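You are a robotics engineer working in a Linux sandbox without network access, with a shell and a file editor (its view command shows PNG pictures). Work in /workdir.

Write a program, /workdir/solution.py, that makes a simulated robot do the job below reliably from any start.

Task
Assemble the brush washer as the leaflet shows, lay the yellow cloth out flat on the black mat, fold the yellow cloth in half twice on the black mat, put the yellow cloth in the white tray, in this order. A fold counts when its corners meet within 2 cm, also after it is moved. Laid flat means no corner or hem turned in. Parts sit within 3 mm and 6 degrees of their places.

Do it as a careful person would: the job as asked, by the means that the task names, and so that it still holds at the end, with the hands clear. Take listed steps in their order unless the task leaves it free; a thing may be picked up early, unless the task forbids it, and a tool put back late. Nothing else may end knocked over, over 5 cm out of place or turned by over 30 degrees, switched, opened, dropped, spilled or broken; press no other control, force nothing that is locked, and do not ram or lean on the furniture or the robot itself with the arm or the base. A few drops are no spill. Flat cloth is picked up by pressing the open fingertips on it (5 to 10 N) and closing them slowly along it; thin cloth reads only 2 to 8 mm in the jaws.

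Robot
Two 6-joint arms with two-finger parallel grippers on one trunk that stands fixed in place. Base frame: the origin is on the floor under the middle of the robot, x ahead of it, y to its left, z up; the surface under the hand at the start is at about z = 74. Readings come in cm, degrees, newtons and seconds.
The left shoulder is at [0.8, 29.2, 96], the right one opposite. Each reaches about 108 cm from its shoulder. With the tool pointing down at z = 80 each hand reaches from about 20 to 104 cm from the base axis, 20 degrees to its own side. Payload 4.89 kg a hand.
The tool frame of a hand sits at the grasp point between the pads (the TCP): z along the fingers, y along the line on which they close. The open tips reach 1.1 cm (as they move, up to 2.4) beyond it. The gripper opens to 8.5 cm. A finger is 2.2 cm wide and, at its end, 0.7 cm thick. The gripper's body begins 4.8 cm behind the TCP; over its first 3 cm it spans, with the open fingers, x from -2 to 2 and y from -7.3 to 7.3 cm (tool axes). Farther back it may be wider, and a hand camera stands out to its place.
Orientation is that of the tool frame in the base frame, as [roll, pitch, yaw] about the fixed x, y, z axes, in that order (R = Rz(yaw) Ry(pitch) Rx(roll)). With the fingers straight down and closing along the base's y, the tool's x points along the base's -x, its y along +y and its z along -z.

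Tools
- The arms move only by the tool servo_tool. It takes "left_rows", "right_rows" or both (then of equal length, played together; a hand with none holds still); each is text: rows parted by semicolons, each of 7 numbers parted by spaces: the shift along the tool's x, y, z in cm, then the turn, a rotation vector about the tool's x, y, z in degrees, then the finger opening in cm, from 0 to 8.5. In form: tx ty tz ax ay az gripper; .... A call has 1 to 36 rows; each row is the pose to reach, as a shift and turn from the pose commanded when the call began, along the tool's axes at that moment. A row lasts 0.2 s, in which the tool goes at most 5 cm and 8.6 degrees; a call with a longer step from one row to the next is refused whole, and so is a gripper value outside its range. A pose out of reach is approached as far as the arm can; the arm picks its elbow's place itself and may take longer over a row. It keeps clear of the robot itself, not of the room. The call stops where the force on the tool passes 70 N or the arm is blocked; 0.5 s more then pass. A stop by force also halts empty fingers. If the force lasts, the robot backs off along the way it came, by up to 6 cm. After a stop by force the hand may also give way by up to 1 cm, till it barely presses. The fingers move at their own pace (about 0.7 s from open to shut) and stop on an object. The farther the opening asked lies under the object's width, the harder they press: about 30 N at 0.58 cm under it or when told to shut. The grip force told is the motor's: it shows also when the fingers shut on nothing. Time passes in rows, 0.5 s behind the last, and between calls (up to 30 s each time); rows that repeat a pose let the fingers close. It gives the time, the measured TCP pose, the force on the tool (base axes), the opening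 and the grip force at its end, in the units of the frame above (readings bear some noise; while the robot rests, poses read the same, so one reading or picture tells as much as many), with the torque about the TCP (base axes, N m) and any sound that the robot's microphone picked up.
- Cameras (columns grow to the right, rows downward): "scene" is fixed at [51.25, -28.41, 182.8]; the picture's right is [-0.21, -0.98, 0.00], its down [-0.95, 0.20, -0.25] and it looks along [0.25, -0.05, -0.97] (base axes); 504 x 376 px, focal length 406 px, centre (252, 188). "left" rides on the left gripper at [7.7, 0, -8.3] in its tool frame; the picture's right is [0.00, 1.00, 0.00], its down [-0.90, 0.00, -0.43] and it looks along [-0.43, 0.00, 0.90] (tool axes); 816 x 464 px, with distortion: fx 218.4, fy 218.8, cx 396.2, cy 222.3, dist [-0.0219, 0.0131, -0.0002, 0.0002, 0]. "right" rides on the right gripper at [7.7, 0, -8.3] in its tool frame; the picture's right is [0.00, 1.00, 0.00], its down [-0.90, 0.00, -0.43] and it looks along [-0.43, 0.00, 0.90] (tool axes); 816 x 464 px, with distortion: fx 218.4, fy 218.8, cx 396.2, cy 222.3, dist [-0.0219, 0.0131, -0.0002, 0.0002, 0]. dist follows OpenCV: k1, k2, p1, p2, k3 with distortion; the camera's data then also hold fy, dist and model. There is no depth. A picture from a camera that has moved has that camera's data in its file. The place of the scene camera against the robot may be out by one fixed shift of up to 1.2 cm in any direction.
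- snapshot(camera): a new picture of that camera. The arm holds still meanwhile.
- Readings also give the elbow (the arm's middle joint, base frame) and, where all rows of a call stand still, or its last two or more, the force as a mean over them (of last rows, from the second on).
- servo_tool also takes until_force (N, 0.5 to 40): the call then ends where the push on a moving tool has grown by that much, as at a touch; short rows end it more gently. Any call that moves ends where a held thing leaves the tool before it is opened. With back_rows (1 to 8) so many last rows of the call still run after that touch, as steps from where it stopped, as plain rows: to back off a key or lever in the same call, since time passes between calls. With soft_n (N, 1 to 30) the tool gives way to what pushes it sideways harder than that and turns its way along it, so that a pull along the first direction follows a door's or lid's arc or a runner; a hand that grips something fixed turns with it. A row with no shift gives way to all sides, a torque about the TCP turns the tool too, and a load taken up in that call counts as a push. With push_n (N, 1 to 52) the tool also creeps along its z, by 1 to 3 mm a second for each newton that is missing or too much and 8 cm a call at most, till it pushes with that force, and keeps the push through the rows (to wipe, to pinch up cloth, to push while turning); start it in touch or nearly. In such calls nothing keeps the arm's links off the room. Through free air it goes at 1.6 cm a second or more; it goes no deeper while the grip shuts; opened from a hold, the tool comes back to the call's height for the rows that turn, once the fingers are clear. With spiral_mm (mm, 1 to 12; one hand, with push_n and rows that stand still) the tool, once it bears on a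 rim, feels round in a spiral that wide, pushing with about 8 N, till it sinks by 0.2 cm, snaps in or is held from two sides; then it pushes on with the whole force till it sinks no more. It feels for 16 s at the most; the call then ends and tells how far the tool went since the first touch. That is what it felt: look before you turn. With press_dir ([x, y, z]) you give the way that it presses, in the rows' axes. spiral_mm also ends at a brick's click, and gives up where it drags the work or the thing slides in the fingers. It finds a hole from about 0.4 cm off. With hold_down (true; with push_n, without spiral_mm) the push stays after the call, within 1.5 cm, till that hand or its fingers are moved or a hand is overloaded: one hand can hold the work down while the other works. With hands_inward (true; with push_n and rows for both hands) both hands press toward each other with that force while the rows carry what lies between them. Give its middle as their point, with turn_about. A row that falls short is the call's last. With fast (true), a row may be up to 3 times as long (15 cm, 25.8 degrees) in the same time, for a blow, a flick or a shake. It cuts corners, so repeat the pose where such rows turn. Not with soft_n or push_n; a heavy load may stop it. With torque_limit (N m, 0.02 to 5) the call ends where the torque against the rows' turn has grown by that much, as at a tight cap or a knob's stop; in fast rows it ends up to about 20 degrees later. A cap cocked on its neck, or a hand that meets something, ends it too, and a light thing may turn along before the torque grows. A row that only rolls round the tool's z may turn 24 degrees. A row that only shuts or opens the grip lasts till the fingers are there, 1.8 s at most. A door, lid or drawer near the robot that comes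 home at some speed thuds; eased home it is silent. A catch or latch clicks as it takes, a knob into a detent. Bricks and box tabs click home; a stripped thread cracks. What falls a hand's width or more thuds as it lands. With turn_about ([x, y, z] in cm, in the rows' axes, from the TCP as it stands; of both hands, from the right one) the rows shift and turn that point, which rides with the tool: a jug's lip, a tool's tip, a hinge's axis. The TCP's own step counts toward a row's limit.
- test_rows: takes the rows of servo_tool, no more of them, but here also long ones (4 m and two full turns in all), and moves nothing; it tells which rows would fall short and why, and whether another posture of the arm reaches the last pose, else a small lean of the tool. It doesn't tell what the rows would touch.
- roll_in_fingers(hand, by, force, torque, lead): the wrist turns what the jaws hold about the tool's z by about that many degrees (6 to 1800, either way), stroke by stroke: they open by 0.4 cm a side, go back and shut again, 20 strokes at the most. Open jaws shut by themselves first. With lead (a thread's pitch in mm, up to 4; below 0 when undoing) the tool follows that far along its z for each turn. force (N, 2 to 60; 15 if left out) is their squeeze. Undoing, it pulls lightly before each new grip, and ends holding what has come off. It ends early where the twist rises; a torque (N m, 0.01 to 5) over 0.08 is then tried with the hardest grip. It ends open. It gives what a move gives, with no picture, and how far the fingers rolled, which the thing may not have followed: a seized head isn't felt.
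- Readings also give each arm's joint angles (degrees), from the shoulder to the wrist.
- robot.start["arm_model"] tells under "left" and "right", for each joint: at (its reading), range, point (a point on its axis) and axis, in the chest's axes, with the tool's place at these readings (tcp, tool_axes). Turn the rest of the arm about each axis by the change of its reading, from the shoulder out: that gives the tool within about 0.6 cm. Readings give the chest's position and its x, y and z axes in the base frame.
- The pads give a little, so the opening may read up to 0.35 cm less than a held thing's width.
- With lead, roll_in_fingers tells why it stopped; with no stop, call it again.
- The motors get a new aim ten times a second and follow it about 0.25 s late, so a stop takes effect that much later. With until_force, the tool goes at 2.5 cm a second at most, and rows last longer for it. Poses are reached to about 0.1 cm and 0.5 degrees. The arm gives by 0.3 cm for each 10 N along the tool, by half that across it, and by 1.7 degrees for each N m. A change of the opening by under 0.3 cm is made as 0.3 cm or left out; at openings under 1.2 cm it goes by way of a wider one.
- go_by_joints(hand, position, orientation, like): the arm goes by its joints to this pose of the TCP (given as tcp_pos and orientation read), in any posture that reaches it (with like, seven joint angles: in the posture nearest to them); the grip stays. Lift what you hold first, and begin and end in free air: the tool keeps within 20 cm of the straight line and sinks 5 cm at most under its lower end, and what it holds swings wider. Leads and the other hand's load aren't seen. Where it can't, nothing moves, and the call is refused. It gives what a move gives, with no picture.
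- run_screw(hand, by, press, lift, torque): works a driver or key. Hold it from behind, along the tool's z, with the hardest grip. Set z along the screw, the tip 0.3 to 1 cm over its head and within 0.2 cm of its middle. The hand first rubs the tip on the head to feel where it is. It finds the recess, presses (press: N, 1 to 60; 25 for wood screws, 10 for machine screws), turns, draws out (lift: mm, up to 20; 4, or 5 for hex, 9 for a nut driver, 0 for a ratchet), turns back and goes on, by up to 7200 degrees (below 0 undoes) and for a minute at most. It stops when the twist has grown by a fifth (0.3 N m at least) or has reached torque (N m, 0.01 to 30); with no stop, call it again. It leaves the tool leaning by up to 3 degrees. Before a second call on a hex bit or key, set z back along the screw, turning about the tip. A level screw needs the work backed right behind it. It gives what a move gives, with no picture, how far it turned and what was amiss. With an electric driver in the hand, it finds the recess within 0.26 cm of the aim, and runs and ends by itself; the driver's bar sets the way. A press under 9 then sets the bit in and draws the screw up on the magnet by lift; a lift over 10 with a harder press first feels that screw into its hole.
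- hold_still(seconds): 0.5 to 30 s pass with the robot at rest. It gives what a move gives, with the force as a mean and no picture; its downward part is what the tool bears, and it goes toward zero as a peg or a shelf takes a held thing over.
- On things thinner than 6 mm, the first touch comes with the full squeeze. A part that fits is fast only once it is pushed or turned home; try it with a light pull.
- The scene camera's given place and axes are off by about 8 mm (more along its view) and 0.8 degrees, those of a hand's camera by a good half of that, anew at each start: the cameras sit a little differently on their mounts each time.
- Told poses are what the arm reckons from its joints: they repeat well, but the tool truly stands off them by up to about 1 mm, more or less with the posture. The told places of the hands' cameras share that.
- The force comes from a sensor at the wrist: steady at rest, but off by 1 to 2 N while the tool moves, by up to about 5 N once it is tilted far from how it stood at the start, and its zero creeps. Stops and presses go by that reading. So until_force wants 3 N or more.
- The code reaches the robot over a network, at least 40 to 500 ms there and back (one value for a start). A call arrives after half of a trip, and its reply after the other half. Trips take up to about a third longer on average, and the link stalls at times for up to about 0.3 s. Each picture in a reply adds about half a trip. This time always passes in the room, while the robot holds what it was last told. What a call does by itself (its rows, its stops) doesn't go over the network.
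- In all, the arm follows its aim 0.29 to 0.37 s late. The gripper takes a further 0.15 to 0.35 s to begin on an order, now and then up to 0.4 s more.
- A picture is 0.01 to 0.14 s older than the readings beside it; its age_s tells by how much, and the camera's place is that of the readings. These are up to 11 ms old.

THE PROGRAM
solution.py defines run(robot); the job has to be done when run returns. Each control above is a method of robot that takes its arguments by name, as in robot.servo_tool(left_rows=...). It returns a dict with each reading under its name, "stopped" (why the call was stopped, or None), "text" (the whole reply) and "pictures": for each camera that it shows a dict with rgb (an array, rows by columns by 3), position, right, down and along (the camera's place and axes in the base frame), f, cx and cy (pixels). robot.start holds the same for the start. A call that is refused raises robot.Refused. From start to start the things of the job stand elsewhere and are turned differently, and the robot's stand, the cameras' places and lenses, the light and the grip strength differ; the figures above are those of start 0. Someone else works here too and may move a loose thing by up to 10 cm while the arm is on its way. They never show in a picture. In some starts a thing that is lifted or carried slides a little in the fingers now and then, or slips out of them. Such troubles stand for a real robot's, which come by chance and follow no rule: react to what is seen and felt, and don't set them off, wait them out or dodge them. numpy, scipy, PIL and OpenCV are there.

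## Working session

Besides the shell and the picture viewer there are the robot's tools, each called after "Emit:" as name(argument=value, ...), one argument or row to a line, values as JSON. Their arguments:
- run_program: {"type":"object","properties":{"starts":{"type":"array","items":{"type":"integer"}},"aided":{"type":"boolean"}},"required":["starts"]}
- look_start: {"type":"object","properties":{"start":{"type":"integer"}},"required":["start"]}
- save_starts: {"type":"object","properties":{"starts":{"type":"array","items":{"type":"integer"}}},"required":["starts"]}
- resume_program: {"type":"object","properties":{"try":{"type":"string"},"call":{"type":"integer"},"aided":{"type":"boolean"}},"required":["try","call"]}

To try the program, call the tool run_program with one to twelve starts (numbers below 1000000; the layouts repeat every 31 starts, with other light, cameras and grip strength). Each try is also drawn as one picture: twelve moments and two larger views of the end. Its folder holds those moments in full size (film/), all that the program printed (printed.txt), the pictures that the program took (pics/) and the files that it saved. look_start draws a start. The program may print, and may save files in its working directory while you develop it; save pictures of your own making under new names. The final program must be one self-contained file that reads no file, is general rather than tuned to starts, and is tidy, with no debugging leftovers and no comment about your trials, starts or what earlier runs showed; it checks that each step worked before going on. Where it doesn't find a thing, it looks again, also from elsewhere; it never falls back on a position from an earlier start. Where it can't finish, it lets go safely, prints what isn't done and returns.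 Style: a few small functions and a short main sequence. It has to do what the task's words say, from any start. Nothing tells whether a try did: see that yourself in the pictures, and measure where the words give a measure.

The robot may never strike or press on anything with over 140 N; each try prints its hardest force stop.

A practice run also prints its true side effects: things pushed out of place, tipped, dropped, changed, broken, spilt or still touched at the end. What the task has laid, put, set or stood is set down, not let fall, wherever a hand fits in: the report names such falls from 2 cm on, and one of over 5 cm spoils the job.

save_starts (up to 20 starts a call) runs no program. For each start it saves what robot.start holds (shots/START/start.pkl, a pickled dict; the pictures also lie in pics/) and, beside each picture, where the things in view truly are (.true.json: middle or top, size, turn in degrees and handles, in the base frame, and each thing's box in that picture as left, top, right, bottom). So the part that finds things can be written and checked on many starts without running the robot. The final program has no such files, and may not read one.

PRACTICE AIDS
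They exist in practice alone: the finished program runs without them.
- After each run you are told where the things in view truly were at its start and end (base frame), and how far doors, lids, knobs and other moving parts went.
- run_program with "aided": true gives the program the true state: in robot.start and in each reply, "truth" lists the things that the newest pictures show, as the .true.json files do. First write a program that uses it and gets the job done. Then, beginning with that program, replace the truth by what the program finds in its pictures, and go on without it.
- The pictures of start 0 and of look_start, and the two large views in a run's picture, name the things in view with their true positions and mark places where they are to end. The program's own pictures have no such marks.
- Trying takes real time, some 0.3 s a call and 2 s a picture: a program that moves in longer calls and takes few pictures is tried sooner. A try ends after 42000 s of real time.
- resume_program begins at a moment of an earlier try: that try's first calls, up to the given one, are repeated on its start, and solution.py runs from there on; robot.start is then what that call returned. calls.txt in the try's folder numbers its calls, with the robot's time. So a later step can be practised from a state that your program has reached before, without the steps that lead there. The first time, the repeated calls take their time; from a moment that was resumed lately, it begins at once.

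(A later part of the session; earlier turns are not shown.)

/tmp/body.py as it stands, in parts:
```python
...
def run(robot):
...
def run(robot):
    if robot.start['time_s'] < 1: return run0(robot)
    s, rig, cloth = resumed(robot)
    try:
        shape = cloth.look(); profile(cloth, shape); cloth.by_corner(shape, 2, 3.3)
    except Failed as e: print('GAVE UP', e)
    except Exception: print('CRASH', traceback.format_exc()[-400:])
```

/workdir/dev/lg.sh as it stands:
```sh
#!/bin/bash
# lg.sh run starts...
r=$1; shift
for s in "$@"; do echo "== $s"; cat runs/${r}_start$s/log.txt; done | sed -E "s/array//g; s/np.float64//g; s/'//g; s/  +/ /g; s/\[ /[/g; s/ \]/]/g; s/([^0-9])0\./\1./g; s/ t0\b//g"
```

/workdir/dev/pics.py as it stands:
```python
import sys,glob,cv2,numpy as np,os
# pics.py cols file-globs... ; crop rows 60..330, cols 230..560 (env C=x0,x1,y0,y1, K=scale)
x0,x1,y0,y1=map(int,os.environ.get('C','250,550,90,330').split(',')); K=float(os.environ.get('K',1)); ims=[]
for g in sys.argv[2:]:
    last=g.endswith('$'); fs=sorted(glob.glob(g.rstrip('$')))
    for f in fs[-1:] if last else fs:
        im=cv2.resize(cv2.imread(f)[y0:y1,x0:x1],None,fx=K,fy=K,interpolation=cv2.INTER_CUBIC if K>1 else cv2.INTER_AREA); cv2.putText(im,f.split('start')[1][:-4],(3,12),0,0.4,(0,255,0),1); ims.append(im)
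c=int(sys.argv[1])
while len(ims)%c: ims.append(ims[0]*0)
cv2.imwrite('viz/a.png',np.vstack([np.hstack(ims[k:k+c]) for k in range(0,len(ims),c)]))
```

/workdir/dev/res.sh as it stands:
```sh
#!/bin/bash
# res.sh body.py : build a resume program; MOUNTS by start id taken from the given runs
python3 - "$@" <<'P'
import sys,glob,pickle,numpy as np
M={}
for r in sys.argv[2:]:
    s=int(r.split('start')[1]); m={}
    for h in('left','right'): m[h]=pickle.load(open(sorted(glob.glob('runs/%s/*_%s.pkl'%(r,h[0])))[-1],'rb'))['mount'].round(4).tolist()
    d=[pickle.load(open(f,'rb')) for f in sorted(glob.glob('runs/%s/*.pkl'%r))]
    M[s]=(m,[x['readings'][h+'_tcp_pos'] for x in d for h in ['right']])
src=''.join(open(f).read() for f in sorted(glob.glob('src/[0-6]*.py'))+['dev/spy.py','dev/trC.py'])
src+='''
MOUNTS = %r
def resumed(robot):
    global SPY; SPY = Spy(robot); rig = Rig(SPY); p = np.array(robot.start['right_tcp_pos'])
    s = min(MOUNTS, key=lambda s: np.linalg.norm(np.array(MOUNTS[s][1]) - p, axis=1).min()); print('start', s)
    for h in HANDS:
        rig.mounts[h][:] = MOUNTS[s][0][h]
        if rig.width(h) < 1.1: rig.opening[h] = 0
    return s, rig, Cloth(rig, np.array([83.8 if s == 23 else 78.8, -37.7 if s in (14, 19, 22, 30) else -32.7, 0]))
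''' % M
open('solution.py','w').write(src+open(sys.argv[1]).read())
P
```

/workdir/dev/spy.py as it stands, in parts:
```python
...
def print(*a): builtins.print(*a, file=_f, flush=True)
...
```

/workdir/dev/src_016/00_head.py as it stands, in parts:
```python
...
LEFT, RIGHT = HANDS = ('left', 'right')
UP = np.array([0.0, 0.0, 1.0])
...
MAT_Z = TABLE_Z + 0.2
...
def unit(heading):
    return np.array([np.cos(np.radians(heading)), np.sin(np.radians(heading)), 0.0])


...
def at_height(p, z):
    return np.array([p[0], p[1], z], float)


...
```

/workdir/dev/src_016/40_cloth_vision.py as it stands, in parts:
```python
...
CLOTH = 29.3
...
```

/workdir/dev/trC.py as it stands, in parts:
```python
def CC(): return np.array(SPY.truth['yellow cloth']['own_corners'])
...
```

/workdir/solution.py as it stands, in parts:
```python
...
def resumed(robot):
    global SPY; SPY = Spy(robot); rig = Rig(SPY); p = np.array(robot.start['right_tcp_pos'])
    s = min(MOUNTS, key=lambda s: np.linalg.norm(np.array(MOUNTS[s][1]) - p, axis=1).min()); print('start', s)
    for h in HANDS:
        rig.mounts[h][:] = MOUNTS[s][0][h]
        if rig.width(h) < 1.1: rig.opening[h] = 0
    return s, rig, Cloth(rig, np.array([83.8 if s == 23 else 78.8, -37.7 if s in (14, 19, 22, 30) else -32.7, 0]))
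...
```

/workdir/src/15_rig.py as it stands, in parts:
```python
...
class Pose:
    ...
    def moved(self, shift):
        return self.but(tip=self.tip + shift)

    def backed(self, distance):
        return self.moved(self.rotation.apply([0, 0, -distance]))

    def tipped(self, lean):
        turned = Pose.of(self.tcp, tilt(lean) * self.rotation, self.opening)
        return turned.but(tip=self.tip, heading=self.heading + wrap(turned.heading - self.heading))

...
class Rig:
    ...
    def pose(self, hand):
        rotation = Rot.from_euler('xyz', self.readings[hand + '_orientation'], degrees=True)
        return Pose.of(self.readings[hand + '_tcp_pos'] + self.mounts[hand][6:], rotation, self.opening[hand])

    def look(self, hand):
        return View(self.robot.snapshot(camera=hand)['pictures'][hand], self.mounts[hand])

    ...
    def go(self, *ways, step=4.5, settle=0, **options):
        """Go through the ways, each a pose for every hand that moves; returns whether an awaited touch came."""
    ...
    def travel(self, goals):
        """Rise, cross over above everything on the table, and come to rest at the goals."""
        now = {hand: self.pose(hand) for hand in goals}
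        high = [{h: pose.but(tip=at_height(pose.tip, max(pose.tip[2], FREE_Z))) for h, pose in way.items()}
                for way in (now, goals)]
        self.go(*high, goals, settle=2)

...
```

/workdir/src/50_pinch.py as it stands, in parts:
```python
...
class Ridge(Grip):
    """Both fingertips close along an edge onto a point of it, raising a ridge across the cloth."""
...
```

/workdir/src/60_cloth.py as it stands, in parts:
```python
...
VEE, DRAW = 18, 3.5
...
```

```bash
cd /workdir; for s in 2 3 4 6 10 13 14 20 21 24 25 30; do echo "== $s $(head -1 runs/017_start$s/log.txt)"; grep -h 'look\|ridge\|GAVE\|Trying\|FAILED\|fetch\|STOP' runs/017_start$s/log.txt | sed -E 's/  +/ /g; s/\[ /[/g; s/ \]/]/g; s/([^0-9])0\./\1./g; s/ t[0-9]+ look//; s/ sides [^]]*\]//' | cut -c1-130 | awk '/area .[6-9]|area 1/{sub(/ miss[^]]*\]/,"")} {print}' ; done | grep -v 'open .[23][0-9] area .[23][0-9] z \[[^]]*\]$'
```

```text
== 2 home False edge False 3.3
#40 t83 fetch 
#42 open .40 area .40 z [.1 2.2 .4 .5]
#72 open .99 area 1.01 true [.1 .1 .4 3.9] z [.1 .2 1. 1.6] [0 1 2 3]
 STOP #77 stopped in row 4 (right hand): the held thing left the tool; the commanded pose is now the measured one
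#77 t165 iron FAILED stopped in row 4 (right hand): the held thing left the tool; the commanded pose is now the measured one
Trying again: stopped in row 4 (right hand): the held thing left the tool; the commanded pose is now the measured one
#79 open .98 area 1.01 true [-. . .5 3.6] z [.1 .2 .8 1.7] [0 1 2 3]
#104 open .99 area 1.01 true [.1 -. 2.2 .7] z [.2 .4 1. .8] [1 2 3 0]
 STOP #121 stopped in row 4 (right hand): the held thing left the tool; the commanded pose is now the measured one
#121 t262 iron FAILED stopped in row 4 (right hand): the held thing left the tool; the commanded pose is now the measured one
Trying again: stopped in row 4 (right hand): the held thing left the tool; the commanded pose is now the measured one
#123 open .99 area 1.01 true [-.3 -.6 2.3 .9] z [.2 .3 .1 .7] [1 2 3 0]
#147 open .99 area 1.01 true [.1 1.6 .5 2.] z [.3 1.8 .7 .4] [2 3 0 1]
#173 open 1.00 area 1.02 true [-.4 .1 .1 2.3] z [.3 .7 .4 .1] [2 3 0 1]
#198 open .99 area 1.02 true [.5 -.4 2.1 .9] z [.7 .3 .1 1.3] [3 0 1 2]
GAVE UP the cloth is not laid out flat
#224 open 1.00 area 1.03 true [.1 -.5 1.3 .8] z [.5 .4 .2 .2] [3 0 1 2]
#245 open .52 area .52 z [2.2 .7 .1 .8] PAIRS 3-2[-.5 -.3 .7] .9 0-1[-.5 -1. 1.5] 1.9
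#262 ridge w.48 slack 7.2
#272 open .27 area .27 z [2.4 .9 .3 .3] SPREAD 2.6 xy 1.7 [[-.5, .0], [-.2, -.6], [-.4, .0], [1.0, .5]]
#296 open .26 area .25 z [3. 1.5 .9 .6] SPREAD 2.7 xy 1.6 [[-.1, -.2], [-.3, -.6], [-.3, .1], [.9, .5]]
== 3 home True edge False 3.3
#38 t68 fetch 
#40 open .45 area .45 z [.1 1.7 .1 .4]
#71 open .98 area 1.01 true [-.1 .7 .1 2.2] z [.1 1.1 1.3 1.1] [0 1 2 3]
#97 open 1.00 area 1.02 true [-.4 -. . .4] z [.1 1. .6 .8] [0 1 2 3]
#117 open .51 area .52 z [.6 1.1 .1 .5] PAIRS 0-3[-.2 .2 .1] .3 1-2[-.2 .5 1.] 1.1
#146 ridge w.37 slack 5.1
#156 open .31 area .32 z [.1 .1 .1 .7] SPREAD 10.0 xy 10.0 [[-2.2, 3.6], [.6, -1.7], [2.7, -5.1], [-1.2, 3.1]]
#180 open .31 area .31 z [.5 .3 .3 .9] SPREAD 9.2 xy 9.2 [[-2.3, -3.1], [1.1, .8], [3.7, 3.9], [-2.4, -1.7]]
== 4 home True edge False 4.6
#40 t80 fetch 
#42 open .42 area .42 z [.1 1.7 .1 .9]
#73 open .99 area 1.01 true [.3 .2 2. 2.5] z [.1 .9 1.6 1.] [0 1 2 3]
#99 open .99 area .98 true [.1 -1.5 1.7 2.3] z [. .6 1.6 .9] [0 1 2 3]
#122 open 1.00 area 1.02 true [.6 1.2 1.9 .3] z [.9 1.5 1.4 .1] [1 2 3 0]
#148 open 1.00 area .99 true [-.3 .3 1.8 .5] z [.8 1.5 1.3 .1] [1 2 3 0]
#173 open 1.00 area 1.01 true [1.1 1.1 .2 1.3] z [1.4 1.2 .1 1.3] [2 3 0 1]
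#199 open .98 area 1.02 true [-.1 .3 -. .4] z [1.1 .9 .1 1.] [2 3 0 1]
#219 open .50 area .52 z [.8 .1 1.6 1.1] PAIRS 2-1[.1 -.3 1.5] 1.5 3-0[-.1 .1 .3] .3
#246 ridge w1.12 slack 6.2
#256 open .28 area .28 z [.1 .3 1.9 .5] SPREAD 3.6 xy 3.1 [[1.2, -1.1], [.2, .7], [-1.3, .8], [-.2, -.4]]
#280 open .28 area .26 z [.5 .8 2.2 .7] SPREAD 3.4 xy 2.9 [[.8, 1.3], [-.6, .1], [-.3, -1.4], [.0, -.1]]
== 6 home False edge True 3.3
#56 open .95 area 1.00 true [.1 1. 2.9 2.3] z [.1 1.5 1.8 1.1] [0 1 2 3]
 STOP #67 stopped in row 4 (right hand): the held thing left the tool; the commanded pose is now the measured one
#67 t144 iron FAILED stopped in row 4 (right hand): the held thing left the tool; the commanded pose is now the measured one
Trying again: stopped in row 4 (right hand): the held thing left the tool; the commanded pose is now the measured one
#69 open .97 area .99 true [-.4 .7 2.3 2.4] z [-.1 1.3 2.1 1.1] [0 1 2 3]
#93 open .98 area 1.01 true [1.1 1.2 1.9 .5] z [1.3 1.8 1.7 .1] [1 2 3 0]
 STOP #98 stopped in row 4 (right hand): the held thing left the tool; the commanded pose is now the measured one
#98 t207 iron FAILED stopped in row 4 (right hand): the held thing left the tool; the commanded pose is now the measured one
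Trying again: stopped in row 4 (right hand): the held thing left the tool; the commanded pose is now the measured one
#100 open .92 area .88 true [-.6 -1.6 1.9 -.4] z [.6 1.2 1.7 -.1] [1 2 3 0]
#125 open 1.00 area 1.02 true [.7 1.1 .3 1.] z [1.4 1.1 .4 1.4] [2 3 0 1]
#151 open .70 area .71 z [.1 .8 .5 .5]
 STOP #161 stopped in row 10 (left hand): the held thing left the tool; the commanded pose is now the measured one
#188 open .79 area .75 z [4.8 1.8 .2 -7.1]
#205 t424 fetch 
#207 open .82 area .75 z [-1.6 1.7 .2 -4.]
 STOP #231 stopped in row 2 (left hand): the held thing left the tool; the commanded pose is now the measured one
 STOP #245 stopped in row 2 (left hand): the held thing left the tool; the commanded pose is now the measured one
Trying again: the cloth could not be pinched up
GAVE UP the cloth is not laid out flat
#251 open .80 area .73 z [-2. 1.7 .2 -4.1]
== 10 home True edge False 3.3
#57 open .98 area .99 true [.1 .3 2.5 2.5] z [.1 .3 1.5 1.3] [0 1 2 3]
#83 open 1.00 area 1.03 true [-.1 -.3 .6 1.3] z [.1 .3 1.6 .2] [0 1 2 3]
#106 open .50 area .52 z [1.3 .7 .1 .9] PAIRS 0-3[-.8 .5 .4] 1.0 1-2[-.2 .1 .6] .6
#120 ridge w.28 slack 6.7
#130 open .30 area .30 z [1.3 .1 .1 1.] SPREAD 8.2 xy 8.2 [[-.9, 1.4], [-.8, 1.4], [4.1, -4.0], [-2.3, 1.1]]
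#155 open .30 area .29 z [1.3 .3 .5 1.2] SPREAD 7.7 xy 7.6 [[-.8, -1.4], [-1.9, -.5], [3.5, 4.0], [-.8, -2.2]]
== 13 home True edge False 3.3
#40 t75 fetch 
#42 open .42 area .42 z [.1 .1 .1 .7]
 STOP #51 stopped in row 2 (right hand): the held thing left the tool; the commanded pose is now the measured one
#76 open .99 area 1.01 true [.1 .6 .3 2.6] z [.1 1. 1. 1.] [0 1 2 3]
#102 open 1.00 area 1.03 true [-.2 -.1 . 1.1] z [.1 1. .8 .1] [0 1 2 3]
#125 open .52 area .52 z [1.3 1.4 .1 .9] PAIRS 0-3[-1.2 .7 .4] 1.4 1-2[-.2 .4 1.3] 1.4
#140 ridge w.95 slack 6.6
#150 open .28 area .28 z [.5 .1 .5 1.4] SPREAD 3.3 xy 3.1 [[-1.5, 1.5], [.0, -.3], [1.0, -.2], [.4, -1.0]]
#174 open .27 area .26 z [.9 .3 .7 1.6] SPREAD 2.9 xy 2.8 [[-1.1, -1.4], [-.1, .0], [.1, 1.0], [1.0, .4]]
== 14 home False edge False 4.6
#38 t70 fetch 
#73 open .99 area 1.00 true [. .7 .1 3.] z [.1 1.1 .1 1.6] [0 1 2 3]
#99 open .99 area 1.01 true [-.3 .4 .5 3.1] z [.1 1. .1 1.6] [0 1 2 3]
#134 open .97 area .99 true [.8 .1 2. .7] z [1. .1 .9 1.] [1 2 3 0]
#160 open .99 area 1.01 true [.1 -.3 1.8 .5] z [1. .1 .1 .1] [1 2 3 0]
#183 open .98 area 1.01 true [-.2 1.5 .6 1.2] z [.1 1.6 .1 1.4] [2 3 0 1]
#209 open 1.00 area 1.02 true [-.3 .1 -.2 .6] z [.1 .4 .1 1.1] [2 3 0 1]
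#230 open .50 area .52 z [.6 .1 .5 .6] PAIRS 2-1[-.3 .1 .4] .5 3-0[-.2 .2 .] .3
#257 ridge w.44 slack 5.7
#267 open .27 area .27 z [.7 .4 .1 .8] SPREAD 3.5 xy 3.4 [[-1.7, -.3], [-.5, .1], [1.6, .7], [.6, -.6]]
#291 open .27 area .26 z [.9 .7 .3 1.] SPREAD 3.1 xy 3.0 [[-1.5, -.5], [-.6, -.0], [1.2, .9], [.8, -.3]]
== 20 home True edge True 4.6
#41 t78 fetch 
#43 open .46 area .46 z [.1 3.4 .1 .6]
 STOP #53 stopped in row 8 (left hand): the held thing left the tool; the commanded pose is now the measured one
#69 open .99 area 1.01 true [.2 .2 .9 2.4] z [.1 .8 .5 1.] [0 1 2 3]
#95 open 1.00 area 1.02 true [-.3 -.2 -.1 1.3] z [.1 .7 .4 .1] [0 1 2 3]
#118 open .50 area .52 z [2.1 .9 .1 1.2] PAIRS 0-3[-.6 .7 .9] 1.3 1-2[-.2 .2 .8] .8
#132 ridge w.47 slack 9.0
#142 open .27 area .26 z [.9 .1 .2 1.4] SPREAD 1.8 xy 1.3 [[-.4, .2], [-.1, .2], [.7, .2], [-.1, -.8]]
#166 open .26 area .25 z [1.3 .3 .5 1.6] SPREAD 2.4 xy 2.0 [[-.3, .1], [-.1, 1.0], [.7, .1], [-.3, -1.0]]
== 21 home True edge False 3.3
#39 t82 fetch 
#41 open .44 area .44 z [.6 .8 .1 .5]
#75 open .97 area 1.00 true [.2 .7 .9 2.4] z [.1 1.1 1.2 1.3] [0 1 2 3]
#101 open 1.00 area 1.03 true [-.2 -.1 .1 1.3] z [.1 1. .7 .2] [0 1 2 3]
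#133 open .54 area .53 z [.1 1.3 .1 .9] PAIRS 3-0[4.3 .4 .8] 4.4 1-2[-.1 -1. 1.2] 1.6
#150 ridge w.39 slack 6.8
#160 open .29 area .28 z [.3 .1 .4 1.4] SPREAD 4.2 xy 4.0 [[-1.3, 2.0], [1.1, .0], [.3, -.3], [-.0, -1.8]]
#184 open .29 area .28 z [.3 .3 .5 1.4] SPREAD 5.3 xy 5.2 [[-2.5, -1.6], [-.4, 1.6], [.6, .1], [2.4, -.0]]
== 24 home False edge False 3.3
#39 t71 fetch 
#41 open .44 area .45 z [.4 .1 .1 .6]
 STOP #51 stopped in row 2 (right hand): the held thing left the tool; the commanded pose is now the measured one
#77 open .99 area 1.01 true [.2 .7 .7 2.2] z [.1 1. .7 1.2] [0 1 2 3]
#103 open .99 area 1.02 true [-.3 .2 1.1 2.5] z [.1 1. .8 1.] [0 1 2 3]
#128 open .99 area 1.02 true [.7 .5 2.6 .9] z [1. .7 .2 1.1] [1 2 3 0]
#154 open .99 area .99 true [-.5 .3 1.3 .8] z [.5 .7 .1 .3] [1 2 3 0]
#178 open .98 area 1.03 true [.6 .6 1.1 .8] z [.7 .8 1.3 1.1] [2 3 0 1]
#204 open 1.00 area 1.03 true [. .2 .1 .5] z [.6 .2 .6 1.] [2 3 0 1]
#224 open .50 area .52 z [.1 .1 1.4 .4] PAIRS 2-1[-.1 .1 1.3] 1.3 3-0[. .3 .3] .4
#240 ridge w.49 slack 7.8
#250 open .27 area .27 z [.3 .2 .1 .7] SPREAD .9 xy .9 [[-.4, .3], [-.2, -.3], [.4, -.1], [.1, .0]]
#274 open .26 area .25 z [.7 .5 .3 1.1] SPREAD .9 xy .7 [[-.4, -.0], [-.2, -.0], [.3, .2], [.1, -.1]]
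== 25 home True edge False 4.6
#39 t71 fetch 
#41 open .41 area .41 z [.4 .3 .1 .7]
#75 open .98 area 1.01 true [.3 .2 .2 2.1] z [.2 .9 .9 1.1] [0 1 2 3]
 STOP #86 stopped in row 4 (right hand): the held thing left the tool; the commanded pose is now the measured one
#86 t162 iron FAILED stopped in row 4 (right hand): the held thing left the tool; the commanded pose is now the measured one
Trying again: stopped in row 4 (right hand): the held thing left the tool; the commanded pose is now the measured one
#88 open 1.00 area 1.03 true [-.2 -. .3 2.4] z [.2 .9 .9 1.1] [0 1 2 3]
#111 open .98 area 1.01 true [.3 -.1 3.3 .7] z [.8 1. 1.3 .9] [1 2 3 0]
#137 open .98 area 1.00 true [-.7 .2 3.1 .8] z [.5 .6 .9 .8] [1 2 3 0]
 STOP #162 stopped in row 2 (left hand): the force on the tool passed its limit at 80 N (the readings are from after the 
 STOP #163 stopped in row 2 (left hand): the held thing left the tool; the commanded pose is now the measured one
 STOP #177 stopped in row 2 (left hand): the force on the tool passed its limit at 80 N (the readings are from after the 
 STOP #180 stopped in row 3 (left hand): the held thing left the tool; the commanded pose is now the measured one
Trying again: stopped in row 3 (left hand): the held thing left the tool; the commanded pose is now the measured one
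#191 open .51 area .47 z [.4 1.3 -7.4 .9]
#225 open .71 area .73 z [.1 1.2 1.9 .9]
#250 open 1.00 area 1.02 true [1.9 -.1 2. 1.8] z [.4 .1 .2 .1] [3 2 1 0]
GAVE UP the cloth is not laid out flat
#276 open .99 area 1.01 true [1.6 -.4 1.1 1.4] z [.1 . .1 .1] [3 2 1 0]
#299 open .49 area .51 z [1. .4 .5 .5] PAIRS 0-3[-.1 1.2 .5] 1.3 2-1[-1. -.5 .1] 1.1
#314 ridge w.45 slack 7.8
#324 open .27 area .27 z [1.8 .1 .1 .8] SPREAD 2.6 xy 2.5 [[.7, .0], [.8, .0], [.0, .6], [-1.6, -.6]]
#348 open .26 area .25 z [2. .3 .3 1.] SPREAD 2.5 xy 2.4 [[.1, .5], [-.1, .9], [-.7, .2], [.7, -1.4]]
== 30 home True edge True 3.3
#39 t69 fetch 
#75 open .75 area .76 z [.6 1. .3 2.4]
#100 open .89 area .91 true [.8 .1 1.6 .9] z [1. .3 1.6 1.] [1 2 3 0]
#116 t199 fetch 
#118 open .96 area .99 true [1.3 -. 1.8 .2] z [1.3 .3 1.4 .9] [1 2 3 0]
#143 open .98 area 1.00 true [.5 1.4 .4 .7] z [.2 .9 .9 .7] [2 3 0 1]
#169 open 1.00 area 1.02 true [-.2 .8 -.3 .6] z [.1 .1 .4 1.] [2 3 0 1]
#189 open .49 area .51 z [.1 .1 .8 .3] PAIRS 2-1[-.5 .1 .7] .9 3-0[.4 .8 .2] .9
#203 ridge w.43 slack 8.9
#213 open .26 area .27 z [1.5 1.6 2.3 .9] SPREAD 2.0 xy 1.9 [[.8, .2], [.2, .1], [.0, .3], [-1.0, -.5]]
#237 open .27 area .26 z [.9 1.1 1.8 1.1] SPREAD 1.9 xy 1.8 [[.5, -.4], [.2, -.3], [.1, -.2], [-.9, .8]]
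```

```bash
cd /workdir; for r in 016 017; do for s in 2 3 4 6 10 13 14 20 21 24 25 30; do f=runs/${r}_start$s/log.txt; grep -q ridge $f || continue; echo -n "$r/$s: "; awk '/PAIRS/&&/look/{on=1;next} on&&/pinch_once/{printf "%s %s | ", $5, $(NF-2)} on&&/ridge/{printf "%s %s -> ", $3, $5} on&&/look/{for(i=1;i<=NF;i++) if($i=="xy") print $(i+1); exit}' $f; done; done; C=230,580,60,320 K=0.7 python3 dev/pics.py 5 'runs/017_start3/*f2_l.jpg' 'runs/017_start4/*f2_l.jpg' 'runs/017_start10/*f2_l.jpg' 'runs/017_start13/*f2_l.jpg' 'runs/017_start14/*f2_l.jpg' 'runs/017_start3/*ridge_l.jpg' 'runs/017_start4/*ridge_l.jpg' 'runs/017_start10/*ridge_l.jpg' 'runs/017_start13/*ridge_l.jpg' 'runs/017_start14/*ridge_l.jpg' 'runs/017_start2/*f2_l.jpg' 'runs/017_start20/*f2_l.jpg' 'runs/017_start24/*f2_l.jpg' 'runs/017_start25/*f2_l.jpg' 'runs/017_start30/*f2_l.jpg' 'runs/017_start2/*ridge_l.jpg' 'runs/017_start20/*ridge_l.jpg' 'runs/017_start24/*ridge_l.jpg' 'runs/017_start25/*ridge_l.jpg' 'runs/017_start30/*ridge_l.jpg'
```

```text
016/2: w0.40 z0.13 | w0.64 8.0 -> 1.3
016/3: w0.43 z0.07 | w0.47 9.1 -> 1.7
016/4: w0.44 z0.14 | w0.44 8.7 -> 2.3
016/6: w0.41 z0.08 | w0.43 9.7 -> 2.1
016/10: w0.32 z0.14 | w0.48 6.6 -> 1.4
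016/13: w0.20 z0.14 | w0.33 5.9 -> 10.0
016/20: w0.33 z0.20 | w0.40 9.6 -> 2.1
016/21: w0.32 z0.36 | w0.39 6.7 -> 2.0
016/24: w0.40 z0.22 | w0.43 9.3 -> 1.1
016/25: w0.38 z0.16 | w0.45 9.6 -> 1.2
017/2: w0.35 z0.08 | w0.48 7.2 -> 1.7
017/3: w0.19 z0.13 | w0.37 z0.16 | w0.37 5.1 -> 10.0
017/4: w0.20 z0.14 | w0.36 z0.08 | w1.12 6.2 -> 3.1
017/10: w0.28 z0.22 | w0.28 6.7 -> 8.2
017/13: w0.35 z0.11 | w0.95 6.6 -> 3.1
017/14: w0.20 z0.07 | w0.92 z0.06 | w0.44 5.7 -> 3.4
017/20: w0.33 z0.18 | w0.47 9.0 -> 1.3
017/21: w0.39 z0.03 | w0.39 6.8 -> 4.0
017/24: w0.43 z0.23 | w0.49 7.8 -> 0.9
017/25: w0.35 z0.09 | w0.45 7.8 -> 2.5
017/30: w0.40 z0.38 | w0.43 8.9 -> 1.9
```

View /workdir/viz/a.png

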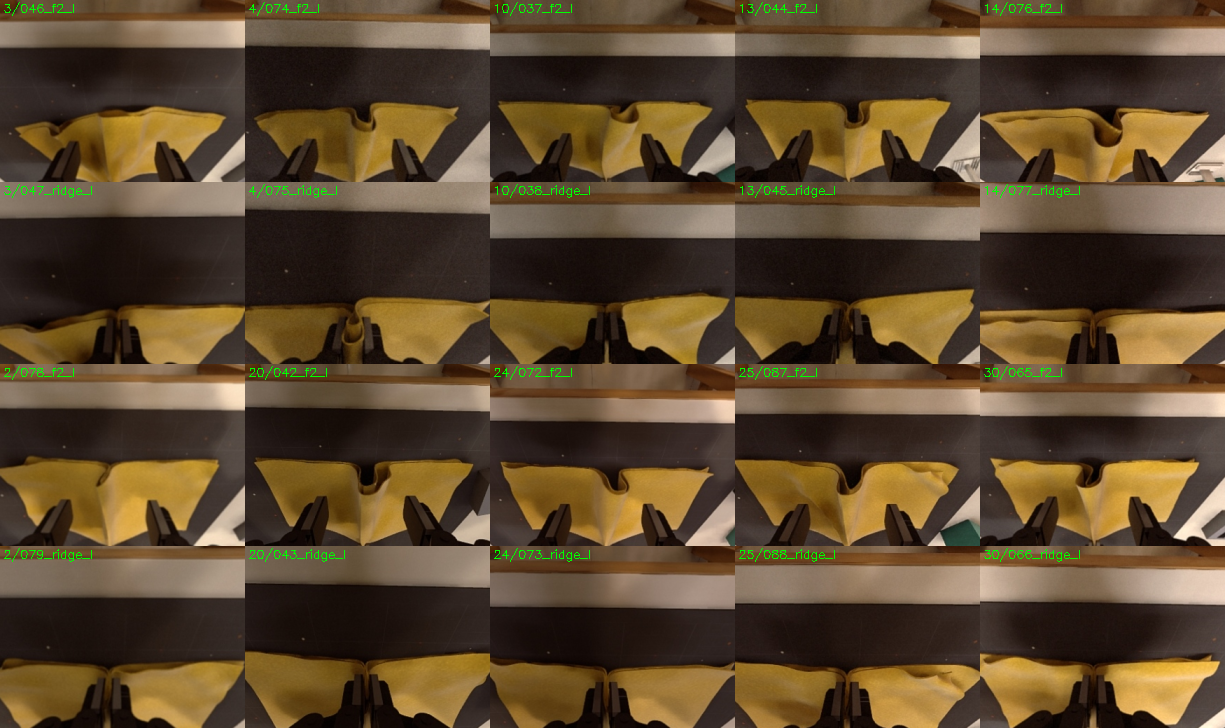

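```bash
cd /workdir; python3 - <<'P'
import glob,os,subprocess
L=[]
for r,s,n in (('016',13,0),('017',3,1),('017',4,1),('017',14,1),('017',10,0),('016',3,0),('016',4,0),('017',24,0),('017',13,0),('017',20,0)):
    fs=sorted(glob.glob('runs/%s_start%d/*.jpg'%(r,s))); i=[k for k,f in enumerate(fs) if 'f2_l' in f][0]
    L.append((fs[i-2-4*n],fs[i-1-4*n]))
a=[x[0] for x in L[:5]]+[x[1] for x in L[:5]]+[x[0] for x in L[5:]]+[x[1] for x in L[5:]]
subprocess.run(['python3','dev/pics.py','5']+a,env=dict(os.environ,C='320,480,170,300',K='1.55'))
P
```

```text
(no output)
```

View /workdir/viz/a.png

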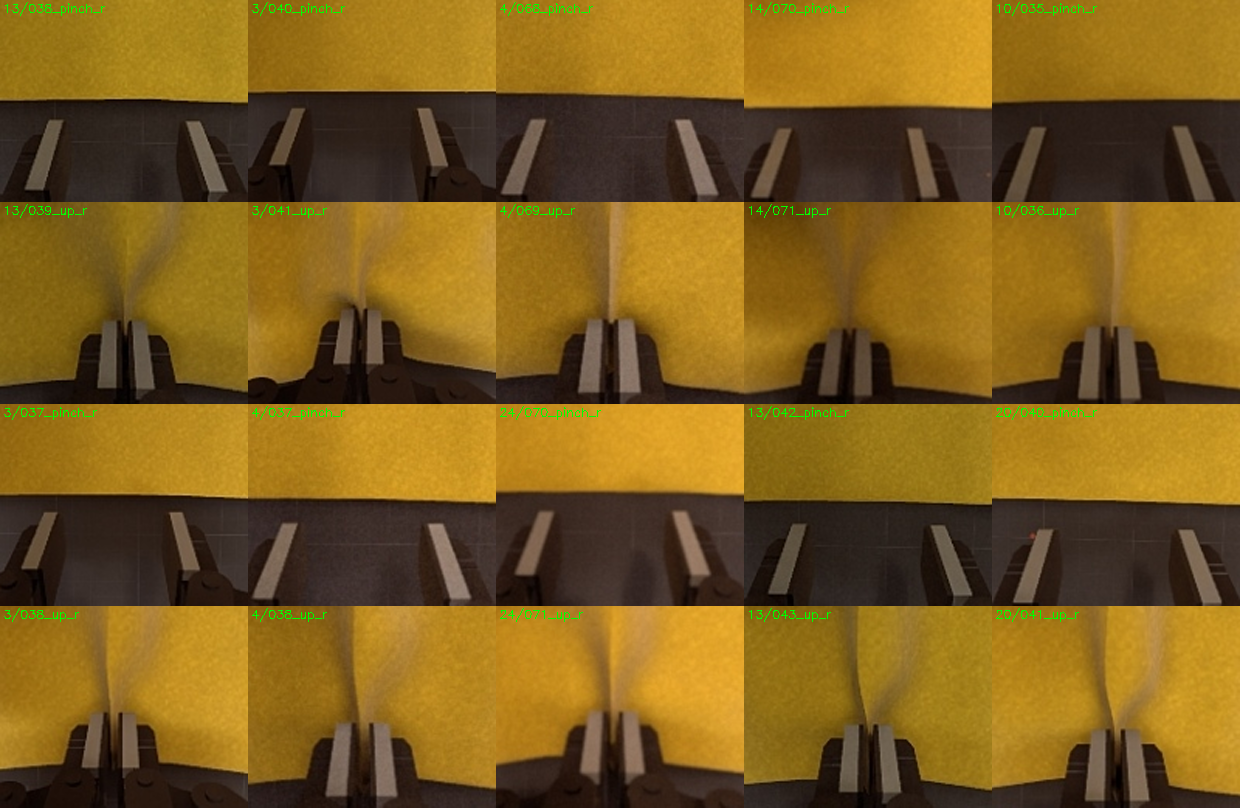

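```bash
cd /workdir; bash dev/lg.sh 017 6 | sed -n '16,36p' | cut -c1-210; bash dev/lg.sh 017 25 | awk '/#137/{on=1} on' | head -14 | cut -c1-210; bash dev/lg.sh 017 21 | awk '/#101/{on=1} on' | head -7 | cut -c1-210; grep -h 'STOP.*row 4' runs/017_start2/log.txt | head -1; sed -n 73,78p runs/017_start2/calls.txt
```

```text
 STOP #98 stopped in row 4 (right hand): the held thing left the tool; the commanded pose is now the measured one
#98 t207 iron FAILED stopped in row 4 (right hand): the held thing left the tool; the commanded pose is now the measured one
Trying again: stopped in row 4 (right hand): the held thing left the tool; the commanded pose is now the measured one
#100 t210 look open .92 area .88 sides [27.1 26.4 27.4 28.8] miss [-.9 .3 1.4 -.5] true [-.6 -1.6 1.9 -.4] z [.6 1.2 1.7 -.1] [1 2 3 0]
#111 t231 pinch_once l w.17 c1[.1 -.2 2.4] (.17:1.0 .29:.1 .29:-1.0 .23:-.7 z-.11 f8 l0) | r w.20 c0[.4 -.1 -.] (.17:.6 .24:.7 .30:.6 .34:-.2 z-.07 f8 l0)
 rel -.1,1.0,3.4 => 2.7,-.5,1.4 | .0,-.4,.8 => 3.0,-.2,.4
#125 t258 look open 1.00 area 1.02 sides [29.7 29.5 29.4 29.9] miss [-. .9 .3 .1] true [.7 1.1 .3 1.] z [1.4 1.1 .4 1.4] [2 3 0 1]
 iron 5.8,.4,1.4 => 7.1,.3,1.2
 iron 5.1,-.2,1.1 => 7.5,-.5,.5
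 iron 5.6,-1.1,.3 => 7.4,-1.1,.1
 iron 4.5,-.4,1.3 => 8.7,.2,6.9
#151 t315 look open .70 area .71 z [.1 .8 .5 .5]
 STOP #161 stopped in row 10 (left hand): the held thing left the tool; the commanded pose is now the measured one
#163 t342 pinch_once l w3.51 c2[. 2.7 -.9] (.17:-1.0 .05:-1.0 -.04:-.7 -.08:-1.0 z.44 f1 l0)
#174 t362 pinch_once r w.20 c1[.7 -.1 2.3] (.17:.7 .26:.9 .34:.4 z-.09 f7 l0)
 rel => | -.1,-.7,3.2 => 2.2,.5,1.8
#188 t397 look open .79 area .75 z [4.8 1.8 .2 -7.1]
#198 t415 pinch_once r w.12 (.17:1.0 .29:.9 .37:1.0 .43:1.0 z-.12 f8 l0)
 rel => 
#205 t424 fetch 
#207 t428 look open .82 area .75 z [-1.6 1.7 .2 -4.]
#137 t262 look open .98 area 1.00 sides [29.7 29.8 29.9 28.6] miss [.2 .2 2.7 .3] true [-.7 .2 3.1 .8] z [.5 .6 .9 .8] [1 2 3 0]
#148 t282 pinch_once l w.03 c1[1.2 -. 1.1] (.17:1.0 .29:.4 .33:.9 .38:.3 z-.16 f8 l0) | r w.17 c0[-.2 .1 1.2] (.17:-.8 .07:.7 .13:.4 .16:-.3 z.11 f8 l0)
 STOP #162 stopped in row 2 (left hand): the force on the tool passed its limit at 80 N (the readings are from after the 
 STOP #163 stopped in row 2 (left hand): the held thing left the tool; the commanded pose is now the measured one
#164 t304 pinch_once l w.07 c1[2. .6 -.7] (.38:1.0 .50:1.0 .59:.7 .64:.8 z-.37 f11 l0)
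 STOP #177 stopped in row 2 (left hand): the force on the tool passed its limit at 80 N (the readings are from after the 
#178 t326 pinch_once l w.77 c1[3. -3.2 .2] (.66:1.0 .78:.9 .86:1.0 .92:1.0 z-.70 f9 l0)
 STOP #180 stopped in row 3 (left hand): the held thing left the tool; the commanded pose is now the measured one
Trying again: stopped in row 3 (left hand): the held thing left the tool; the commanded pose is now the measured one
 rel .0,.2,2.2 => 2.0,.0,.4
#191 t351 look open .51 area .47 z [.4 1.3 -7.4 .9]
#202 t373 pinch_once r w.21 (.17:1.0 .29:1.0 .38:.7 .42:.4 z.03 f7 l0)
#212 t390 pinch_once l w.21 c1[1.1 -.1 1.7] (.17:-.6 .10:.2 z-.02 f7 l0)
 rel .1,1.6,2.3 => 2.4,.5,1.2 | -6.6,1.3,3.3 => -7.5,-.1,1.9
#101 t216 look open 1.00 area 1.03 sides [29.5 29.5 29.9 29.7] miss [-.1 -.1 . .6] true [-.2 -.1 .1 1.3] z [.1 1. .7 .2] [0 1 2 3]
#110 t239 pinch_once l w.07 (.00:-1.0 -.12:.1 z.03 f8 l3) | r w.28 (.00:.4 .05:-.5 z.07 f8 l0)
#122 t265 pinch_once l w.28 (-.12:1.0 .00:-.4 z.04 f6 l3)
 rel => | => 
#133 t286 look open .54 area .53 sides [31.4 13.9 29.4 16.1] z [.1 1.3 .1 .9] PAIRS 3-0[4.3 .4 .8] 4.4 1-2[-.1 -1. 1.2] 1.6
#143 t310 pinch_once r w.39 (.00:.8 .10:-1.0 .01:-1.0 -.05:-.1 z.03 f8 l18)
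#150 ridge w.39 slack 6.8
   STOP #77 stopped in row 4 (right hand): the held thing left the tool; the commanded pose is now the measured one
73 155.8 s servo_tool
74 157.6 s servo_tool
75 159.0 s servo_tool
76 163.2 s servo_tool
77 164.7 s servo_tool
78 168.1 s servo_tool
```

```bash
cd /workdir; ls runs/017_start14/*.jpg | xargs -n1 basename | sed -n '12,40p' | tr '\n' ' '; python3 - <<'P'
import glob,os,subprocess
a=[]
for s in (14,24,2,3):
    fs=sorted(glob.glob('runs/017_start%d/*.jpg'%s)); i=[k for k,f in enumerate(fs) if 'laid_l' in f][0]
    a+=[[f for f in fs[:i] if 'up_l' in f][-1],fs[i],fs[i+2],fs[i+4]]+[f for f in fs[i+5:] if 'look' in f][:1]
subprocess.run(['python3','dev/pics.py','5']+a,env=dict(os.environ,C='260,560,90,320',K='0.83'))
P
```

```text
011_look_r.jpg 012_pinch_r.jpg 013_up_r.jpg 014_laid_r.jpg 015_rel_r.jpg 016_look_r.jpg 017_pinch_l.jpg 018_up_l.jpg 019_pinch_r.jpg 020_up_r.jpg 021_laid_l.jpg 022_laid_r.jpg 023_rel_l.jpg 024_rel_r.jpg 025_look_r.jpg 026_ironed_r.jpg 027_ironed_r.jpg 028_ironed_r.jpg 029_ironed_r.jpg 030_look_r.jpg 031_pinch_l.jpg 032_pinch_r.jpg 033_up_l.jpg 034_up_r.jpg 035_pinch_l.jpg 036_up_l.jpg 037_laid_l.jpg 038_laid_r.jpg 039_rel_l.jpg 
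```

View /workdir/viz/a.png

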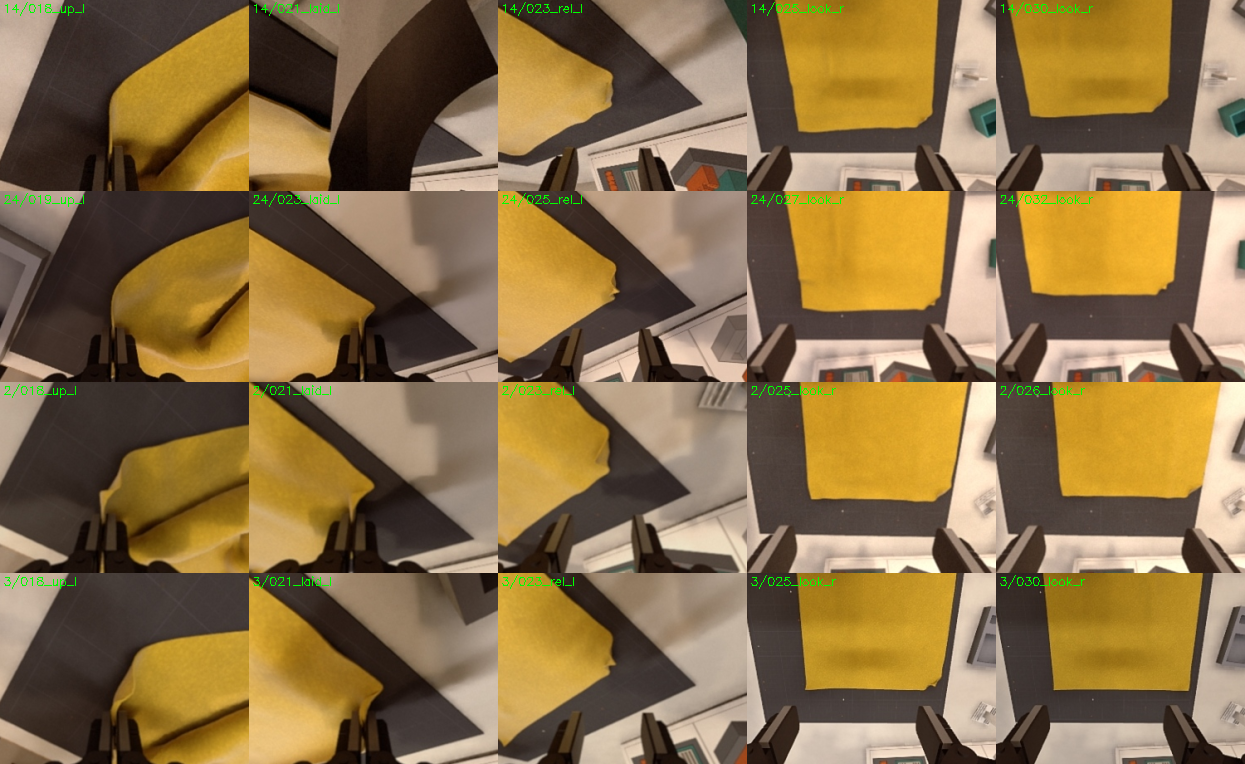

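```bash
cd /workdir; grep -n "'E'\|'S'\|'D'" dev/expC.py | cut -c1-260; for s in 2 3 4 6 10 13 14 20 21 24 25 30; do f=runs/012_start$s/log.txt; [ -f $f ] || continue; echo "== $s $(head -1 $f | cut -c1-60)"; grep 'pinch_once\|area \(0.9\|1\.\)' $f | head -6 | sed -E 's/\([^)]*\)//g; s/  +/ /g; s/\[ /[/g; s/ \]/]/g; s/([^0-9])0\./\1./g; s/#[0-9]+ t[0-9]+ //; s/pinch_once//; s/ sides [^]]*\] miss [^]]*\]//; s/look open//' | tr '\n' ';' | cut -c1-330; echo; done
```

```text
== 2 VARIANT (-1, 3.2) [True] (-1, 3.2)
 r w.29 c3[.3 2.9 -1.2] ; r w.15 c2[-. .1 .7] ; l w.44 c3[3.6 -2.4 .2] ; l w.20 c0[-.1 . -.1] | r w.44 c3[-2.8 3.2 -1.4] ; r w.20 c1[.3 3.4 -1.3] ; l w.24 c1[.1 .1 .9] | r w.15 c0[-.4 .1 1.7] ;

== 3 VARIANT (0.8, 4.2) [False] (-1, 3.2)
 r w.31 c3[. 3. -1.2] ; r w.00 c2[. 3.4 -1.2] ; r w.19 c2[.2 1. -.4] ; l w.31 c3[3.9 -3. -1.] ; r w.15 c0[-2.4 .3 -1.3] c1[5. -2.4 -1.3] ; l w.00 ;

== 4 VARIANT (2, 5.5) [True] (-1, 3.2)
 r w.23 c3[.1 2.9 -1.3] ; l w.23 c3[.2 -1.6 -1.2] | r w.00 c2[-.2 -4. -1.1] ; r w.23 c2[-.3 -1.8 -.6] ; .97 area .98 true [.1 .7 .4 8.6] z [.1 1.1 .7 .9] [0 1 2 3]; .97 area .99 true [.1 .7 .3 8.8] z [.1 1.1 .7 .7] [0 1 2 3]; l w.16 c0[.3 2. -.8] ;

== 6 VARIANT (-1, 3.2) [False] (-1, 3.2)
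 r w.23 c2[-.1 -.1 -.] ; l w.23 c3[.1 .2 .5] ; .98 area 1.01 true [. .3 2. 2.6] z [.1 .8 1.8 1.2] [0 1 2 3]; .95 area .97 true [-.6 .3 -.3 2.] z [.1 .8 1.2 .4] [0 1 2 3]; l w.20 c0[-.3 -.1 .] | r w.17 c3[.8 -.1 .3] ; .97 area 1.00 true [.2 .1 1. 1.3] z [.7 1.1 .1 .4] [1 2 3 0];

== 10 VARIANT (0.8, 4.2) [True] (-1, 3.2)
 l w.24 c3[-.1 -.5 -1.] ; r w.00 c2[-1.2 -4.5 -1.8] ; r w.00 c2[1.1 -3.9 -1.4] ; r w.24 c2[1.2 -1.1 -1.2] ; .96 area .98 true [. .2 2.2 5.3] z [.1 .4 1.5 1.9] [0 1 2 3]; .99 area 1.02 true [. .1 .4 3.6] z [.1 .4 1.3 2.1] [0 1 2 3];

== 13 VARIANT (2, 5.5) [False] (-1, 3.2)
 r w.25 c3[-.1 2.8 -1.2] ; l w.28 c3[.2 -1.8 -1.2] ; r w.00 c2[-1.4 -3.3 -1.6] ; r w.15 c2[-.3 -3.9 -1.2] ; l w.00 c0[.1 3.7 -1.2] ; l w.15 c0[.4 2.3 -1.1] ;

== 14 VARIANT (-1, 3.2) [True] (-1, 4.2)
 r w.28 ; r w.24 c2[-.7 -.6 -1.] ; l w.24 c3[.1 . .6] ; .97 area 1.00 true [-.2 .5 .7 2.4] z [.1 1.1 .1 1.1] [0 1 2 3]; 1.00 area 1.02 true [-.2 .6 .8 .5] z [.1 1.1 .1 .7] [0 1 2 3]; l w.24 | r w.24 ;

== 20 VARIANT (0.8, 4.2) [False] (-1, 4.2)
 r w.20 c3[.2 2.8 -1.3] ; l w.25 c3[-. -.6 -.8] | r w.12 c2[.1 -1.9 -.9] ;

== 21 VARIANT (2, 5.5) [True] (-1, 4.2)
 r w.23 c3[-. 2.9 -1.2] ; l w.23 c3[.1 -1.6 -1.1] ; r w.21 c2[-3.9 -3.8 -1.2] ; l w.07 ; l w.00 ; l w.00 ;

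== 24 VARIANT (-1, 3.2) [False] (-1, 4.2)
 r w.29 c3[-.1 2.8 -1.3] ; l w.20 c3[.1 -.1 .8] | r w.16 c2[.6 -.1 -.2] ; .98 area 1.02 true [.1 .6 .7 2.4] z [.1 1. 1.2 1.1] [0 1 2 3]; 1.00 area 1.03 true [. .5 1. .6] z [.1 1. 1.2 .7] [0 1 2 3]; l w.23 | r w.29 ; r w.43 c1[4.2 -1.4 3.] c2[5.6 -3. -.8] ;

== 25 VARIANT (0.8, 4.2) [True] (-1, 4.2)
 r w.24 c3[-1.2 3.8 -1.] ; l w.21 c3[-.2 -.8 -1.] ; r w.10 c2[-.3 -1.6 -1.2] ;

== 30 VARIANT (2, 5.5) [False] (-1, 4.2)
 r w.26 c3[1. 3.8 -1.1] ; r w.33 c3[.2 2.8 -1.2] ; r w.00 c2[.4 2.9 .4] ; r w.20 c2[-.9 3.6 -.2] ; l w.23 c3[.6 -3.3 -1.8] ; l w.26 c1[2.9 -1.8 -.9] c0[-3.1 1.3 -1.2] ;
```

```bash
cd /workdir; grep -h 'pinch_once' runs/017_start3/log.txt | cut -c1-40 | tail -3; grep -h 'pinch_once' runs/016_start13/log.txt | cut -c1-40 | tail -2;  grep -h 'pinch_once' runs/017_start10/log.txt | cut -c1-40 | tail -2; cat > dev/r3.py <<'P'
def show(tag): print(tag, 'slack %.1f' % (CLOTH - np.ptp(CC()[:, 1])), (CC() - (0, 0, MAT_Z)).round(1).tolist())
def run(robot):
    s, rig, cloth = resumed(robot)
    try:
        now = rig.pose(RIGHT); axis = now.heading - 180; a = unit(axis); C = at_height(now.tip + 1.5 * a, MAT_Z)
        hem = Ridge(LEFT, C + (3 - CLOTH / 2) * a, axis, 180, 2, VEE); SPY.tag = 'draw'
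        rig.travel({LEFT: hem.pose(7).backed(7)}); rig.look(LEFT); show('start')
        for pitch, d, h in ((18, 0.5, 0.5), (18, 3, 1.5), (18, 5, 2), (18, 6.5, 2)):
            rig.go({RIGHT: now.tipped(-pitch * a).moved(d * a + h * UP)}, step=0.7); rig.look(LEFT); show('%d %.1f' % (pitch, d)); print(np.linalg.norm(rig.pose(RIGHT).lean))
    except Failed as e: print('GAVE UP', e)
    except Exception: print('CRASH', traceback.format_exc()[-400:])
P
bash dev/res.sh dev/r3.py 017_start3 016_start13 017_start10; python3 -c "import solution"
```

```text
#124 t227 pinch_once r w0.19  (0.00:-0.1
#139 t251 pinch_once r w0.37  (0.00:0.8 
#171 t337 pinch_once r w0.40  (0.35:-0.2
#156 t314 pinch_once r w0.28  (0.70:0.2 
#171 t336 pinch_once r w0.33  (0.70:-1.0
#113 t240 pinch_once r w0.28  (0.00:0.5 
#146 t317 pinch_once r w0.36  (0.35:-0.7
```

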